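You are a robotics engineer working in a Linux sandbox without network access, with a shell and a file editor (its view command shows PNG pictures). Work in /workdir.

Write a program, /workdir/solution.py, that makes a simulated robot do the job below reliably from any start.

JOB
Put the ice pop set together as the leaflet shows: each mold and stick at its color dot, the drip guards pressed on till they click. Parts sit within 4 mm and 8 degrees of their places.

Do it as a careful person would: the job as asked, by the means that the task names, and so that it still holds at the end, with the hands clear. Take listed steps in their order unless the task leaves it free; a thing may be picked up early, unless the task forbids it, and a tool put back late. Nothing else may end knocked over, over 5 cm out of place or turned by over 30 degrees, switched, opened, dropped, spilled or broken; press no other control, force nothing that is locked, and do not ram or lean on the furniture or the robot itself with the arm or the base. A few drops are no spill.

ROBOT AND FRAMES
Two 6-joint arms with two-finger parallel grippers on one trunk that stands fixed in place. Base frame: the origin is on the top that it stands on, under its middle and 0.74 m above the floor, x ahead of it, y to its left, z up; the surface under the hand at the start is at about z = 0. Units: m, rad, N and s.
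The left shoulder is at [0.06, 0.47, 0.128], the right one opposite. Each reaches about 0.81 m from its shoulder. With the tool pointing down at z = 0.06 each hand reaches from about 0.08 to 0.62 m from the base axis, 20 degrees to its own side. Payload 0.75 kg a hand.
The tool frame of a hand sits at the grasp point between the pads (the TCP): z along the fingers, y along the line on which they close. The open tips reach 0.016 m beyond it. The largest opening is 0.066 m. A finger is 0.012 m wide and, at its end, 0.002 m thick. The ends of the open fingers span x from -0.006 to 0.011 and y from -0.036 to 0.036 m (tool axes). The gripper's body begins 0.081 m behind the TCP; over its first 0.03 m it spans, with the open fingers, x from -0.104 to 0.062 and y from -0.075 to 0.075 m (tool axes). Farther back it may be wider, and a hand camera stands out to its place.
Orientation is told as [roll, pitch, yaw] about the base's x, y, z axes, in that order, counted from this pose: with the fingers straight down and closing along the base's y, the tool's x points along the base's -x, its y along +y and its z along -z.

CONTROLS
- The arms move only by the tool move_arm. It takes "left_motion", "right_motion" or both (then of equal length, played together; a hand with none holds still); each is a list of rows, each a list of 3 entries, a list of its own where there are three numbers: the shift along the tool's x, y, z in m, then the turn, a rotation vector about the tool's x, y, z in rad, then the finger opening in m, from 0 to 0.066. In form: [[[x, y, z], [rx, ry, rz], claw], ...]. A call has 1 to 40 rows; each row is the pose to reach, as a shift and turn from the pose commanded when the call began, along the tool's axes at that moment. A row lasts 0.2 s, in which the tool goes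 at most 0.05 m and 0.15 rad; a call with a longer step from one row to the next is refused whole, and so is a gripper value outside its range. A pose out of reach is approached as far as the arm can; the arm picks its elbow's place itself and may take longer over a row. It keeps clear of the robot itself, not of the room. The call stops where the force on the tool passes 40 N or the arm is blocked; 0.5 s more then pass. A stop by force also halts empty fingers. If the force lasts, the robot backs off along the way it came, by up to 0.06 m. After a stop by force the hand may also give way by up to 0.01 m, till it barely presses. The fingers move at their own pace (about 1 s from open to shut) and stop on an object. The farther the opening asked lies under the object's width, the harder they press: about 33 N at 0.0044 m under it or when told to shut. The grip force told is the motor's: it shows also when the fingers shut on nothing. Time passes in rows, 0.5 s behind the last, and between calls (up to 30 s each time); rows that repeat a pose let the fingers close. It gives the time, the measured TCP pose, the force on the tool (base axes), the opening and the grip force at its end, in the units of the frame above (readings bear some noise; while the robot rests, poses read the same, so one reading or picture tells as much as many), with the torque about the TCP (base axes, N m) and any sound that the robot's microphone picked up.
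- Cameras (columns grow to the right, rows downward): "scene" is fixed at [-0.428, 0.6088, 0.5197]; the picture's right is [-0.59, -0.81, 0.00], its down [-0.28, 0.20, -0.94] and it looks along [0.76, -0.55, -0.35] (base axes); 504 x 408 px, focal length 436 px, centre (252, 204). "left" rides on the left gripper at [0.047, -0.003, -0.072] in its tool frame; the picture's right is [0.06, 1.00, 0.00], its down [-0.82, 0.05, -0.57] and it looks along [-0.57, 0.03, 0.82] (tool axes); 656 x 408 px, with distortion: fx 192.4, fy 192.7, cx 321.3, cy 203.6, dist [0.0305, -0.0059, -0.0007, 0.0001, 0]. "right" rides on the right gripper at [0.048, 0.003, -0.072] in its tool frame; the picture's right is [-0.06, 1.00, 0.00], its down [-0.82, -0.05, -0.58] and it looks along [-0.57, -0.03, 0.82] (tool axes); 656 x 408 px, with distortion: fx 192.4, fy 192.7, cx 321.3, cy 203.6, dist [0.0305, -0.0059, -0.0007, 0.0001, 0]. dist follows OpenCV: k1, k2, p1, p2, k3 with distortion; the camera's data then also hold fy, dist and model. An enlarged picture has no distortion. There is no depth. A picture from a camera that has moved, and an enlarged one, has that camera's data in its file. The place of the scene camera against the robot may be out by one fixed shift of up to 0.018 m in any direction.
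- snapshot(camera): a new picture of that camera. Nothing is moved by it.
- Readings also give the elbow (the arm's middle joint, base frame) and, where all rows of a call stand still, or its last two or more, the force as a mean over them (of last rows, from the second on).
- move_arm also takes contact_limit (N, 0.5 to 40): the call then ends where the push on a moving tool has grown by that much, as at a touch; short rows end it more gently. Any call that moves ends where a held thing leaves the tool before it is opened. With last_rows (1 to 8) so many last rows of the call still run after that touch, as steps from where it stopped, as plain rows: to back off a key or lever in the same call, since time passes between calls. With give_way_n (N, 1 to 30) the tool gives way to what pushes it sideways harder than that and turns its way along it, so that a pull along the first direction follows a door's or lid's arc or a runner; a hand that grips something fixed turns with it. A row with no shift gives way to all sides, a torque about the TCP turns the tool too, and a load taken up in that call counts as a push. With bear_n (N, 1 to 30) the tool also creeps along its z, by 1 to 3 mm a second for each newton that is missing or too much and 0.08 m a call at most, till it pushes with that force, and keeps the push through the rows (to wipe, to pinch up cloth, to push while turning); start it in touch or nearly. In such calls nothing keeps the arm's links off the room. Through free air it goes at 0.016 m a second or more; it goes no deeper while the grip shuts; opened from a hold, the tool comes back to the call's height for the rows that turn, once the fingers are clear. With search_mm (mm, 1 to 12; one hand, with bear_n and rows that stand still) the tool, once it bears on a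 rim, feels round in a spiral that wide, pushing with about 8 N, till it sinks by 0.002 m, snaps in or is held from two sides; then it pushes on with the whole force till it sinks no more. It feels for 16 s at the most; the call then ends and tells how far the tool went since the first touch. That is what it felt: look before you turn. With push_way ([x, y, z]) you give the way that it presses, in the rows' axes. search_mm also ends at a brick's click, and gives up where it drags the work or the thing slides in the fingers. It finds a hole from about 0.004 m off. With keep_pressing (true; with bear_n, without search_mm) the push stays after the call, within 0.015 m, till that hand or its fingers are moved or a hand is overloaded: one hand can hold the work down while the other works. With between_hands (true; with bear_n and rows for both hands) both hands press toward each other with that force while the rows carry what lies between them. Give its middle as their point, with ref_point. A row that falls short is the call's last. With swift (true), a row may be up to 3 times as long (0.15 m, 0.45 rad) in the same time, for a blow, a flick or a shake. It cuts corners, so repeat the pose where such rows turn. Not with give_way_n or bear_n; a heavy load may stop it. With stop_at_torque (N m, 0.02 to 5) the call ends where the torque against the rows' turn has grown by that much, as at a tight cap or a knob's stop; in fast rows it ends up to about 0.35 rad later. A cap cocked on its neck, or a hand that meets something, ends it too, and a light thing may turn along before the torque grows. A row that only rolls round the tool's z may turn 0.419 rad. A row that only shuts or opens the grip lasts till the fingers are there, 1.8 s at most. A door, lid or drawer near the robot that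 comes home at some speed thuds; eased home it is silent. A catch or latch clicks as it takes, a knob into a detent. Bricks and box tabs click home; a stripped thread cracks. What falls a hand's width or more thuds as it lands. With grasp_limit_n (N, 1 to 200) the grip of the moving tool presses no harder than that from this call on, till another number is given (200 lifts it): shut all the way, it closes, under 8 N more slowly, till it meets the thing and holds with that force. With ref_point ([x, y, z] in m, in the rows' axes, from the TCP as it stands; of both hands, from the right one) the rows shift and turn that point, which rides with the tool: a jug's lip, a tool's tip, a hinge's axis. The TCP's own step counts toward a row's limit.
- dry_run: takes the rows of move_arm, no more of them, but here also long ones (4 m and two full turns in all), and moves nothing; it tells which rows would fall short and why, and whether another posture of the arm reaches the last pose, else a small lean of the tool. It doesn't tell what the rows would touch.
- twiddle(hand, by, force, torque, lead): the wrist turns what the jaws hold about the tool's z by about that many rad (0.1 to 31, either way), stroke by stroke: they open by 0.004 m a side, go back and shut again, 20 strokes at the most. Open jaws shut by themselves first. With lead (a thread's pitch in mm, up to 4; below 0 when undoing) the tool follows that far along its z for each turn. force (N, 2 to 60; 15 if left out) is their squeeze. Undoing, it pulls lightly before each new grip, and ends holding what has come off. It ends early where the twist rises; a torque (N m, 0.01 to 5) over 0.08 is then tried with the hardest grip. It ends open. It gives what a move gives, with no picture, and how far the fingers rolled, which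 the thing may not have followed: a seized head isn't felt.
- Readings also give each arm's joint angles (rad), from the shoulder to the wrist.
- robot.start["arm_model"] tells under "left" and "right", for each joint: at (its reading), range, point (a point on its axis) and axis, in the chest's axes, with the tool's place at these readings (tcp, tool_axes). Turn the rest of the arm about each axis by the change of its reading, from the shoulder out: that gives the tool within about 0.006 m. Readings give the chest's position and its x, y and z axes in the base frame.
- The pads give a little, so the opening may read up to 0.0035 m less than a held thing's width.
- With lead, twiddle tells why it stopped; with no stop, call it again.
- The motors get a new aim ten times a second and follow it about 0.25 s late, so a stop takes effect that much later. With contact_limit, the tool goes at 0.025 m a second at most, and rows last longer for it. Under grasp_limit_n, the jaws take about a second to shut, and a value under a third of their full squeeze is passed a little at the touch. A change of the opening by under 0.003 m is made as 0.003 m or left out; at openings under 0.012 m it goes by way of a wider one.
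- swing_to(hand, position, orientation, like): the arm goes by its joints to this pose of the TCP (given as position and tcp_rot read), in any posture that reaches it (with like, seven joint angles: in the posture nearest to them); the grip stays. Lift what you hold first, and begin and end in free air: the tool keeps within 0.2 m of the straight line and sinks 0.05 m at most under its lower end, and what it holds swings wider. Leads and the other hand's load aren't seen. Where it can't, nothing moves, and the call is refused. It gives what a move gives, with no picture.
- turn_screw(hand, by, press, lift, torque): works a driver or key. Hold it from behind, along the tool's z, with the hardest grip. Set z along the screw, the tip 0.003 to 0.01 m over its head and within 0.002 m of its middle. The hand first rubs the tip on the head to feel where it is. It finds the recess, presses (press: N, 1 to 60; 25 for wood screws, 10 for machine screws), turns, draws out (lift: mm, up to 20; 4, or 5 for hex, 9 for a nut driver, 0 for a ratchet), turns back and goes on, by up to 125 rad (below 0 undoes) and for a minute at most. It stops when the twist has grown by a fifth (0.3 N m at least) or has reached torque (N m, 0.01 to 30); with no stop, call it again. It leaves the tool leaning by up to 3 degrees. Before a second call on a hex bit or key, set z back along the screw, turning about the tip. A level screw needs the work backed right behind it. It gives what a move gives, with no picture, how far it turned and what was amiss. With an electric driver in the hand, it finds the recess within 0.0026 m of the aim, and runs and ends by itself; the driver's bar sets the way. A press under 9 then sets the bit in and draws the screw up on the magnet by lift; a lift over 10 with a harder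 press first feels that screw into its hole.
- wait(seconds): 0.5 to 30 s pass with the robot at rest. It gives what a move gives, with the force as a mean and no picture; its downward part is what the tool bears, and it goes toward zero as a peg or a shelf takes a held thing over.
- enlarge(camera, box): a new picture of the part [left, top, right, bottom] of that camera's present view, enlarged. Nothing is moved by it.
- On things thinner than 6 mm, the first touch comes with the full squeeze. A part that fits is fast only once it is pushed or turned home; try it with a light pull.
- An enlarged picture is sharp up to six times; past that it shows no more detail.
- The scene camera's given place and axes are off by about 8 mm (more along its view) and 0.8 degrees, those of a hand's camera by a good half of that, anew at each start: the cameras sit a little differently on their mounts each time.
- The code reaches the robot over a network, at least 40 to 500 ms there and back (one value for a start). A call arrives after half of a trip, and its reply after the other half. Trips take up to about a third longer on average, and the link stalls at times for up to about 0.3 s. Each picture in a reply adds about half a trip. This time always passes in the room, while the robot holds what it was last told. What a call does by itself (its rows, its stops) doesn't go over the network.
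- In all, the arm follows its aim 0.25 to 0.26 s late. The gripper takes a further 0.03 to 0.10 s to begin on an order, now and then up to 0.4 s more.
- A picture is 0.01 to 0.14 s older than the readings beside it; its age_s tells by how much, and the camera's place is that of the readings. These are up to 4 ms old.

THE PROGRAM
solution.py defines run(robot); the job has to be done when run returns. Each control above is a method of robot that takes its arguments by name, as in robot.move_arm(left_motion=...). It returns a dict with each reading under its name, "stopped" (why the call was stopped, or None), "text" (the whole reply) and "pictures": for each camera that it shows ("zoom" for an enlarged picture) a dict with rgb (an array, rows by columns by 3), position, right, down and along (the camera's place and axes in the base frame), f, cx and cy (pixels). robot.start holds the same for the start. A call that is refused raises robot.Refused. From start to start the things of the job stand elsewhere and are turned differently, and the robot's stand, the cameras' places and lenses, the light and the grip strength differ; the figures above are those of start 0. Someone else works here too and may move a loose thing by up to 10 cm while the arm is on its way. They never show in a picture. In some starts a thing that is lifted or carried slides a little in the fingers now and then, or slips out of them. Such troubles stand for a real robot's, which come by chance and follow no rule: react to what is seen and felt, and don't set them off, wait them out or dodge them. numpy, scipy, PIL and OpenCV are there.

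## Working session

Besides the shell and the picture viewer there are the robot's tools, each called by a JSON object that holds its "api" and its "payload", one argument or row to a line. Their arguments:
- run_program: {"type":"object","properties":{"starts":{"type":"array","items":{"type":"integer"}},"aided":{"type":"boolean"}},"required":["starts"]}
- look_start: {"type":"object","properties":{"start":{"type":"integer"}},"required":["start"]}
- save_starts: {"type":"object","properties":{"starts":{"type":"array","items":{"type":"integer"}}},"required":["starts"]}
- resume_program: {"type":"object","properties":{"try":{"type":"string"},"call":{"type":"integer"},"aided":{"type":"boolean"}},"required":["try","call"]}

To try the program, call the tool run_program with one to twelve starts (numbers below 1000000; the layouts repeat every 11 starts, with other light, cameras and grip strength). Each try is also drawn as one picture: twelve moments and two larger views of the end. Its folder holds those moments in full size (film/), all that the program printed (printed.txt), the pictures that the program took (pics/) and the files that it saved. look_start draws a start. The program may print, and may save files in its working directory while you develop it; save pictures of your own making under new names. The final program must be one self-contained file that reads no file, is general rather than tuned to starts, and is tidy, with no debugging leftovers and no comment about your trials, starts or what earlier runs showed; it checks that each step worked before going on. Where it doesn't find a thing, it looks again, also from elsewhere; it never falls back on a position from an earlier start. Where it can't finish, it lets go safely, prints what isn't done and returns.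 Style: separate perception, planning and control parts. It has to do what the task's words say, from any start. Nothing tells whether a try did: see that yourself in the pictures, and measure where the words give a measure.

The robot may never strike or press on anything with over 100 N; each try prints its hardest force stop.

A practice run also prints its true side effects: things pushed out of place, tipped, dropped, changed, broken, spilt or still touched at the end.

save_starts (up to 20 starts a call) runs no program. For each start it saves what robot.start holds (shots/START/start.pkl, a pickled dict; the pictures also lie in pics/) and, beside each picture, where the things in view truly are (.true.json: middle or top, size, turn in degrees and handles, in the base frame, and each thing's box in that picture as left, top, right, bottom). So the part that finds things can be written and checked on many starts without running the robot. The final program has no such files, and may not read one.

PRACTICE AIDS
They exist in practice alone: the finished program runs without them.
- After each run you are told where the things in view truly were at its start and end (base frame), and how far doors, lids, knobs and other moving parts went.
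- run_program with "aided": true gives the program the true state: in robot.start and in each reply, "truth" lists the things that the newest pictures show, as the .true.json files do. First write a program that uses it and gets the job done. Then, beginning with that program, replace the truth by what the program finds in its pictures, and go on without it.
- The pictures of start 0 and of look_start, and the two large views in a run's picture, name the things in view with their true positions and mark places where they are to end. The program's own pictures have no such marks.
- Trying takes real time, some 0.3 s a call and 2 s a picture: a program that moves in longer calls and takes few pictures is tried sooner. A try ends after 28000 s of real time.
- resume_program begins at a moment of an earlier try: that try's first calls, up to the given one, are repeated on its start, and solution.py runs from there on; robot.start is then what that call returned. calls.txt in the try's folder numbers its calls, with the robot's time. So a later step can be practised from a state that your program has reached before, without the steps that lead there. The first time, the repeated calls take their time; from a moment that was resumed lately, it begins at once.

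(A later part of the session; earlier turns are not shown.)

```bash
cd /workdir; wc -l src/*.py; ls dev | tr '\n' ' '
```

```text
   126 src/a_geometry.py
   107 src/b_robot.py
   190 src/c_parts.py
   488 src/d_perception.py
    72 src/e_calibration.py
   167 src/e_scene.py
   360 src/f_planning.py
   238 src/h_control.py
   410 src/j_job.py
  2158 total
__pycache__ all.sh cal_015_start22.pkl cal_015_start23.pkl cal_015_start28.pkl cal_start0.pkl cal_start3.pkl e1.py e2.py e3.py e4.py e5.py e6.py ed.py ef.py fake.py fb.pkl g.txt holds.py lay.py lib.py m.txt mont.py o0.txt out plot.py record.py replay.py rl.py s.txt sightings.pkl sim.py sol.py st1.py standviews.pkl t1.py t10.py t11.py t12.py t13.py t14.py t15.py t16.py t17.py t18.py t19.py t2.py t20.py t21.py t22.py t23.py t3.py t30.py t31.py t32.py t33.py t34.py t35.py t36.py t37.py t38.py t39.py t4.py t40.py t41.py t42.py t43.py t44.py t44b.py t45.py t46.py t47.py t5.py t50.py t51.py t52.py t53.py t54.py t55.py t56.py t57.py t58.py t59.py t6.py t60.py t61.py t62.py t63.py t64.py t7.py t8.py t9.py trace_hooks.py v.py x_close.py x_data.py x_dry.py x_fine.py x_trace.py 
```

```bash
cd /workdir; cat src/j_job.py
```

```text
# ---------------------------------------------------------------------------------------------------------------------
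# The job
# ---------------------------------------------------------------------------------------------------------------------


class Scout:
    """Takes the cameras round to map the table, to calibrate the arms and to find the parts."""

    def __init__(self, arms):
        self.arms, self.scene, self.planner = arms, arms.scene, arms.planner
        self.views = []  # those since something last moved
        self.map_views, self.samples, self.mapping, self.focus, self.lost = [], {}, True, None, {}

    def look(self, arm, box=NEAR_BOX):
        view = arm.look(box)
        self.views.append(view)
        if self.mapping:
            self.map_views.append(view)
        if box == WIDE_BOX:
            self.samples[arm.side] = view
        return view

    def chart(self, finger_margin=1.5 * MM):
        """Draws the map anew, with the colours and the cameras' places as they are now known."""
        for arm in self.arms:
            arm.calibration.palette = Palette([view for view in self.map_views if view.calibration is arm.calibration])
        for view in self.map_views:
            view.update(finger_margin)
        self.scene.ground = Ground(self.map_views, self.scene.first_seen)

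    def choose_homes(self):
        for arm in self.arms:
            self.planner.homes[arm.side] = home_posture(Surroundings(arm.calibration, [], self.scene.ground))

    def map_table(self):
        for arm in self.arms:
            self.look(arm, WIDE_BOX)
        self.chart(5 * MM)
        self.choose_homes()
        for _ in self.survey(list(self.views)):
            self.chart(5 * MM)

    def by_nearness(self, point):
        return sorted(self.arms, key=lambda arm: length(SHOULDER[arm.side] - point))

    def survey(self, views):
        """Adds wide views to these till they cover the table; yields after each."""
        for arm in self.arms if self.focus is None else self.by_nearness(self.focus):
            for _ in range(12):
                around = self.planner.surroundings(arm.side)
                if not self.arms.go_to_any(arm, survey_postures(around, arm.joints(), self.samples[arm.side], views, self.focus)):
                    break
                views.append(self.look(arm, WIDE_BOX))
                yield

    def calibrate(self):
        """Calibrates both arms on views of the stand, and reads its dots."""
        stand, sightings = self.scene.stand, []
        self.scene.first_seen = [Part(STAND, WHITE, stand.pose)]
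        self.chart(5 * MM)
        for arm in self.by_nearness(self.views[-1].camera[:3, 3]):
            postures = calibration_postures(self.planner.surroundings(arm.side), stand.pose, 7)
            while postures:
                postures.sort(key=lambda posture: -np.abs(posture - arm.joints()).max())
                if not self.arms.go_to_any(arm, postures.pop()[None]):
                    continue
                view = self.look(arm)
                view.update(5 * MM)
                fit = sight_stand(view, stand.pose)
                if fit.quality <= 0.65:
                    fit = seek_stand(view, CELLS[length(CELLS - stand.pose[:3, 3]) < 0.1])
                if fit.quality > 0.65:
                    sightings.append(Sighting(view, fit))
                    stand.pose = calibrate([each.calibration for each in self.arms], sightings)
            if sum(sighting.view.calibration is arm.calibration and sighting.misfit < 6 for sighting in sightings) < 4:
                self.lose(stand)
                raise Trouble("the views of the stand do not agree")
        self.scene.first_seen = [Part(STAND, WHITE, stand.pose)]
        self.chart()
        self.choose_homes()
        self.scene.dots = read_dots(stand.pose, [sighting.view for sighting in sightings])

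    def close_views(self, spot, count):
        """So many close views of a spot from different sides, recent ones as far as there are any."""
        views = []
        for view in self.views[::-1]:
            ray = view.camera[:3, 3] - spot
            shown = view.locate(spot + rounded_outline(0.035, 0.035, 0.035, 0, 2))[2].all() and length(ray) < 0.3
            if shown and all(unit(ray) @ unit(other.camera[:3, 3] - spot) < np.cos(22 * DEG) for other in views):
                views.append(view)
        for arm in self.by_nearness(spot):
            while len(views) < count:
                if not self.arms.go_to_any(arm, inspection_postures(self.planner.surroundings(arm.side), arm.joints(), spot, views)):
                    break
                views.append(self.look(arm))
        return views[:max(count, 3)]

    def examine(self, shape, colour, spot):
        """The pose of such a part at a spot, if close views show one."""
        for count, least in ((2, 0.78), (3, 0.73), (4, 0.68)):
            finder = Finder(shape, colour, self.close_views(spot, count), self.scene.parts)
            spots = finder.spots(self.scene.supports(shape, spot, 0.08))
            if not spots:
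                break
            spot = spots[0]
            fit = finder.identify(self.scene.supports(shape), spot)
            if fit.quality > least and fit.agreement > 0.45 and fit.support > 60:
                return fit.pose
            if fit.agreement < 0.4:
                break
        return None

    def find_stand(self):
        """Looks for the stand in the views so far, then from close by, then in a new survey."""
        def seek(spot, views):
            outline = spot + rounded_outline(0.1, 0.1, 0.1, 0)
            views = sorted(views, key=lambda view: length(view.camera[:3, 3] - spot) - view.locate(outline)[2].mean())
            return max((seek_stand(view, self.scene.supports(STAND, spot, 0.1)) for view in views[:2]),
                       key=lambda fit: fit.quality, default=Fit(None))

        if not self.views:
            list(self.survey([]))
        spots = Finder(STAND, WHITE, self.views).spots(self.scene.supports(STAND))[:8]
        for fit in itertools.chain((seek(spot, self.views) for spot in spots),
                                   (seek(spot, self.close_views(spot, 2)) for spot in spots[:4])):
            if fit.quality > 0.72 and fit.support > 150:
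                return self.scene.add(Part(STAND, WHITE, fit.pose))
        self.views = []
        raise Trouble("the stand is nowhere to be seen")

    def find(self, shape, colour, rounds=2):
        """Looks for a part where it was lost, in the recent views and then, round after round, all over the table."""
        if (shape, colour) in self.lost and self.take_in(shape, colour, self.lost.pop((shape, colour))):
            return True
        for round_ in range(rounds + 1):
            if round_:
                self.views = []
            tried = []
            for _ in self.survey([]) if round_ else [None] * bool(self.views):
                for spot in Finder(shape, colour, self.views, self.scene.parts).spots(self.scene.supports(shape))[:3]:
                    if all(length(spot - other) > 0.02 for other in tried):
                        tried.append(spot)
                        if self.take_in(shape, colour, spot):
                            return True
        return False

    def take_in(self, shape, colour, spot):
        pose = self.examine(shape, colour, spot)
        if pose is not None:
            self.scene.add(Part(shape, colour, pose))
            self.scene.first_seen.append(Part(shape, colour, pose))
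        return pose is not None

    def take_stock(self, shapes, rounds):
        """Finds the missing parts of these shapes."""
        missing = [(shape, colour) for shape in shapes for colour in self.scene.missing(shape)]
        if any([self.find(shape, colour, rounds) for shape, colour in missing]):
            self.scene.ground = Ground(self.map_views, self.scene.first_seen)

    def lose(self, part):
        """Forgets a part that is not where it was thought to be, and all views that may show it there."""
        self.scene.forget(part)
        self.views, self.focus = [], part.pose[:3, 3]
        self.lost[part.shape, part.colour] = self.focus

    def confirm(self, part, view, held=()):
        """Refines a part's pose in a view; if it is not there, that is trouble."""
        fit = refit(part, view, [other for other in self.scene.others(part) if other.shape is not STAND] + list(held))
        if fit.quality < 0.55 or fit.filled < 0.4:
            self.lose(part)
            raise Trouble(f"the {describe(part.shape, part.colour)} is not where it was")
        self.scene.move(part, fit.pose)


class Worker:
    """Picks parts up, sets them down and presses guards home."""

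    def __init__(self, arms, scout):
        self.arms, self.scout, self.scene, self.planner = arms, scout, arms.scene, arms.planner

    def pick(self, transfer):
        arm, part = self.arms.by_side[transfer.side], transfer.part
        planned = part.pose
        self.arms.go(arm, arm.calibration.joints(planned @ transfer.grasp @ shift(z=-APPROACH)), opening_for(transfer.width))
        self.scout.confirm(part, arm.look())
        cost = self.planner.pick_costs(arm.side, part, part.pose[None], transfer.width, transfer.grasp[None], 0.0)
        if not sits(part.pose, planned, 5 * MM, 7 * DEG) or np.isinf(cost).all():
            return
        self.scout.views, self.scout.mapping = [], False
        try:
            for gap in (0.03, 0.008, 0.0):
                arm.glide(part.pose @ transfer.grasp @ shift(z=-gap), free=gap > 0)
            arm.grip(0)
            if not 0.7 * transfer.width < arm.read("opening") < transfer.width + 0.003:
                raise Trouble(f"the fingers missed the {describe(part.shape, part.colour)}")
        except Trouble:
            self.let_go(arm, opening_for(transfer.width))
            self.scout.lose(part)
            raise
        self.scene.forget(part)
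        self.arms.carried = transfer
        arm.glide(shift(z=STEPS[part.shape].lift) @ arm.tool(), step=0.005)
        self.check_hold()

    def let_go(self, arm, opening):
        arm.grip(opening)
        arm.glide(arm.tool() @ shift(z=-APPROACH), onward=False)

    def check_hold(self):
        """Notices if the held part has slipped out."""
        transfer = self.arms.carried
        arm = self.arms.by_side[transfer.side]
        if arm.read("opening") < 0.7 * transfer.width:
            self.arms.carried, self.scout.views, self.scout.focus = None, [], arm.tool()[:3, 3]
            raise Trouble(f"the {describe(transfer.part.shape, transfer.part.colour)} slipped out")

    def measure_hold(self, arm, hiders=()):
        """Finds how the part sits in the hand; returns the view."""
        self.check_hold()
        transfer, view = self.arms.carried, arm.look()
        part, tool = transfer.part, arm.calibration.tool(view.joints)
        part.pose = tool @ invert(transfer.grasp)
        fit = fit_in_hand(view, part, tool @ PAD, hiders)
        if fit.quality < 0.5:
            raise Trouble(f"the {describe(part.shape, part.colour)} does not show well in the hand")
        part.pose, transfer.grasp = fit.pose, invert(fit.pose) @ tool
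        return view

    def check_place(self, place, view, part):
        if place.base is None:
            ring = place.pose[:3, 3] * (1, 1, 0) + np.vstack([rounded_outline(r, r, r, 0) for r in (0.02, 0.04)])
            labels = labels_at(view, unexplained(view, [part]), ring)
            if (labels >= RED).sum() > 2:
                self.scene.ground.bare[length(CELLS - place.pose[:3, 3]) < 0.08] = 0
                self.arms.carried.rest = None
                raise Trouble("the place on the table is taken")
        else:
            for base in dict.fromkeys([self.scene.stand, place.base]):
                self.scout.confirm(base, view, [part])

    def unload(self):
        """Brings the held part to its place; if that keeps failing, to a rest on the table."""
        transfer = self.arms.carried
        transfer.attempts += 1
        place = self.planner.place_for(transfer, seat_allowed=transfer.attempts <= 5)
        if place is None or transfer.attempts > 7:
            self.give_up_part()
        else:
            self.put(place)

    def put(self, place):
        transfer = self.arms.carried
        arm, part, planned = self.arms.by_side[transfer.side], transfer.part, place.pose @ transfer.grasp
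        self.arms.go(arm, arm.calibration.joints(lookout(part.shape, place.depth, planned)))
        self.check_place(place, self.measure_hold(arm), part)
        tool, foot = place.pose @ transfer.grasp, shift(z=-part.shape.half[Z])
        if not sits(tool, planned, 8 * MM, 6 * DEG):
            return
        self.scout.views = []
        try:
            arm.line_up(shift(z=place.depth) @ tool, (invert(transfer.grasp) @ foot)[:3, 3])
            self.measure_hold(arm)
            if place.base and length((invert(place.pose) @ part.pose @ foot)[:2, 3] / STEPS[part.shape].leeway) > 1:
                raise Trouble(f"the {describe(part.shape, part.colour)} is not in line")
            arm.lower(tool, place.depth)
            self.measure_hold(arm, self.scene.parts)
            if not sits(part.pose, place.pose, 3 * MM, 5 * DEG):
                raise Trouble(f"the {describe(part.shape, part.colour)} does not sit right")
        except Trouble:
            arm.glide(shift(z=max(tool[Z, 3] + place.depth + HOVER - arm.tool()[Z, 3], 0)) @ arm.tool(), step=0.005)
            raise
        part.pose, self.arms.carried = shift(z=-place.drop) @ part.pose, None
        self.scene.add(part)
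        self.scene.clicked -= {transfer.slot} if part.shape is GUARD and place.base else set()
        self.let_go(arm, opening_for(transfer.width))
        self.scout.confirm(part, arm.look())

    def press(self, slot, handy):
        guard = self.scene.seated(GUARD, slot)
        plan = self.planner.press(guard, handy)
        if plan is None:
            raise Trouble("no hand can press the guard")
        arm, touch = self.arms.by_side[plan[0]], plan[1]
        self.arms.go(arm, arm.calibration.joints(shift(z=APPROACH) @ guard.pose @ touch), PRESS_OPENING)
        view = arm.look()
        for part in (self.scene.stand, guard):
            self.scout.confirm(part, view)
        try:
            for gap in (0.014, 0.004, -0.0005):
                arm.glide(shift(z=gap) @ guard.pose @ touch, free=gap > 0)
            if not arm.press(PRESS_FORCE):
                raise Trouble("the guard did not click")
            self.scene.clicked.add(slot)
        finally:
            arm.glide(shift(z=APPROACH) @ guard.pose @ touch, onward=False)

    def give_up_part(self):
        """Lowers what is held onto the nearest bare place and lets go of it."""
        transfer = self.arms.carried
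        arm = self.arms.by_side[transfer.side]
        tool, load = arm.tool(), Part(transfer.part.shape, WHITE, invert(transfer.grasp)).spheres()
        height = lowest_point(tool, np.vstack([load, hand_spheres(transfer.width)]))
        for spot in self.scene.free_spots(tool[:3, 3], 8):
            low = shift(*(spot[:2] - tool[:2, 3]), -height) @ tool
            if joint_room(arm.calibration.joints(shift(z=np.array([0, 0.05])) @ low)).min() > 0.05:
                self.arms.go(arm, arm.calibration.joints(shift(z=0.05) @ low))
                arm.glide(low, free=False)
                self.arms.carried, self.scout.views, self.scout.focus = None, [], spot
                self.scout.lost[transfer.part.shape, transfer.part.colour] = spot
                return self.let_go(arm, opening_for(transfer.width))
        raise Trouble("there is no place to set the part down")


PRESS_FORCE = 35.0


def describe(shape, colour):
    return f"{COLOUR_NAMES[colour]} {shape.name}" if colour in COLOUR_NAMES else shape.name


class Job:
    """Goes through the leaflet's steps, always on from what is known to be done."""
    MOST_MOVES, MOST_TROUBLES = 120, 25

    def __init__(self, robot):
        self.arms = Arms(robot)
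        self.scene, self.planner = self.arms.scene, self.arms.planner
        self.scout = Scout(self.arms)
        self.worker = Worker(self.arms, self.scout)
        self.mapped, self.checked, self.handy, self.presses = False, False, SIDES[0], [0] * 4

    def unfinished(self, shape):
        return [slot for slot in range(4) if not self.scene.seated(shape, slot)]

    def advance(self):
        """Does the next thing; tells whether there is any point in going on."""
        scene = self.scene
        if not self.mapped:
            self.scout.map_table()
            self.mapped = True
        if scene.stand is None:
            self.scout.find_stand()
        if not scene.dots:
            self.scout.calibrate()
        if self.scout.mapping:
            self.scout.take_stock((MOLD, STICK, GUARD), rounds=0)
        if self.arms.carried:
            self.worker.unload()
            return True
        for slot in range(4):
            if scene.seated(GUARD, slot) and slot not in scene.clicked and self.presses[slot] < 3:
                self.presses[slot] += 1
                self.worker.press(slot, self.handy)
                return True
        for shape in STEPS:
            if self.unfinished(shape):
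                self.checked = False
                self.scout.take_stock([shape], rounds=2)
                transfer = self.planner.next_transfer(shape)
                if transfer is not None:
                    self.handy = transfer.side
                    self.worker.pick(transfer)
                return transfer is not None or not self.unfinished(shape)
        self.checked, checked = True, self.checked
        if not checked:
            self.check_set()
        return not checked

    def check_set(self):
        """Looks the finished set over."""
        view = self.scout.close_views(self.scene.stand.pose[:3, 3] + (0, 0, 0.09), 1)[0]
        for part in [self.scene.stand] + [part for part in self.scene.parts if part.shape is STICK]:
            if view.locate(place_points(part.pose, part.shape.corners))[2].mean() > 0.9:
                self.scout.confirm(part, view)

    def assemble(self):
        for _ in range(self.MOST_MOVES):
            try:
                if self.arms.carried:
                    self.arms.by_side[self.arms.carried.side].grip(0)
                    self.worker.check_hold()
                if self.planner.troubles >= self.MOST_TROUBLES or not self.advance():
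                    break
            except Trouble as trouble:
                print(f"Trouble: {trouble}.")
                self.planner.troubles += 1

    def withdraw(self):
        """Sets down what is still held and takes both hands clear."""
        steps = [self.worker.give_up_part] if self.arms.carried else []
        for step in steps + [lambda arm=arm: self.arms.park(arm) for arm in self.arms if self.planner.homes]:
            try:
                step()
            except Trouble as trouble:
                print(f"Trouble: {trouble}.")

    def shortfalls(self):
        if self.scene.stand is None or not self.scene.dots:
            return ["the stand was not found"]
        names = [COLOUR_NAMES[colour] for colour in self.scene.dots]
        return ([f"no {shape.name} sits at the {names[slot]} dot" for shape in STEPS for slot in self.unfinished(shape)]
                + [f"no click was heard at the {names[slot]} dot" for slot in range(4) if slot not in self.scene.clicked])


def run(robot):
    job = Job(robot)
    job.assemble()
    job.withdraw()
    shortfalls = job.shortfalls()
    print(f"Not done: {'; '.join(shortfalls)}." if shortfalls else "The ice pop set is put together.")
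```

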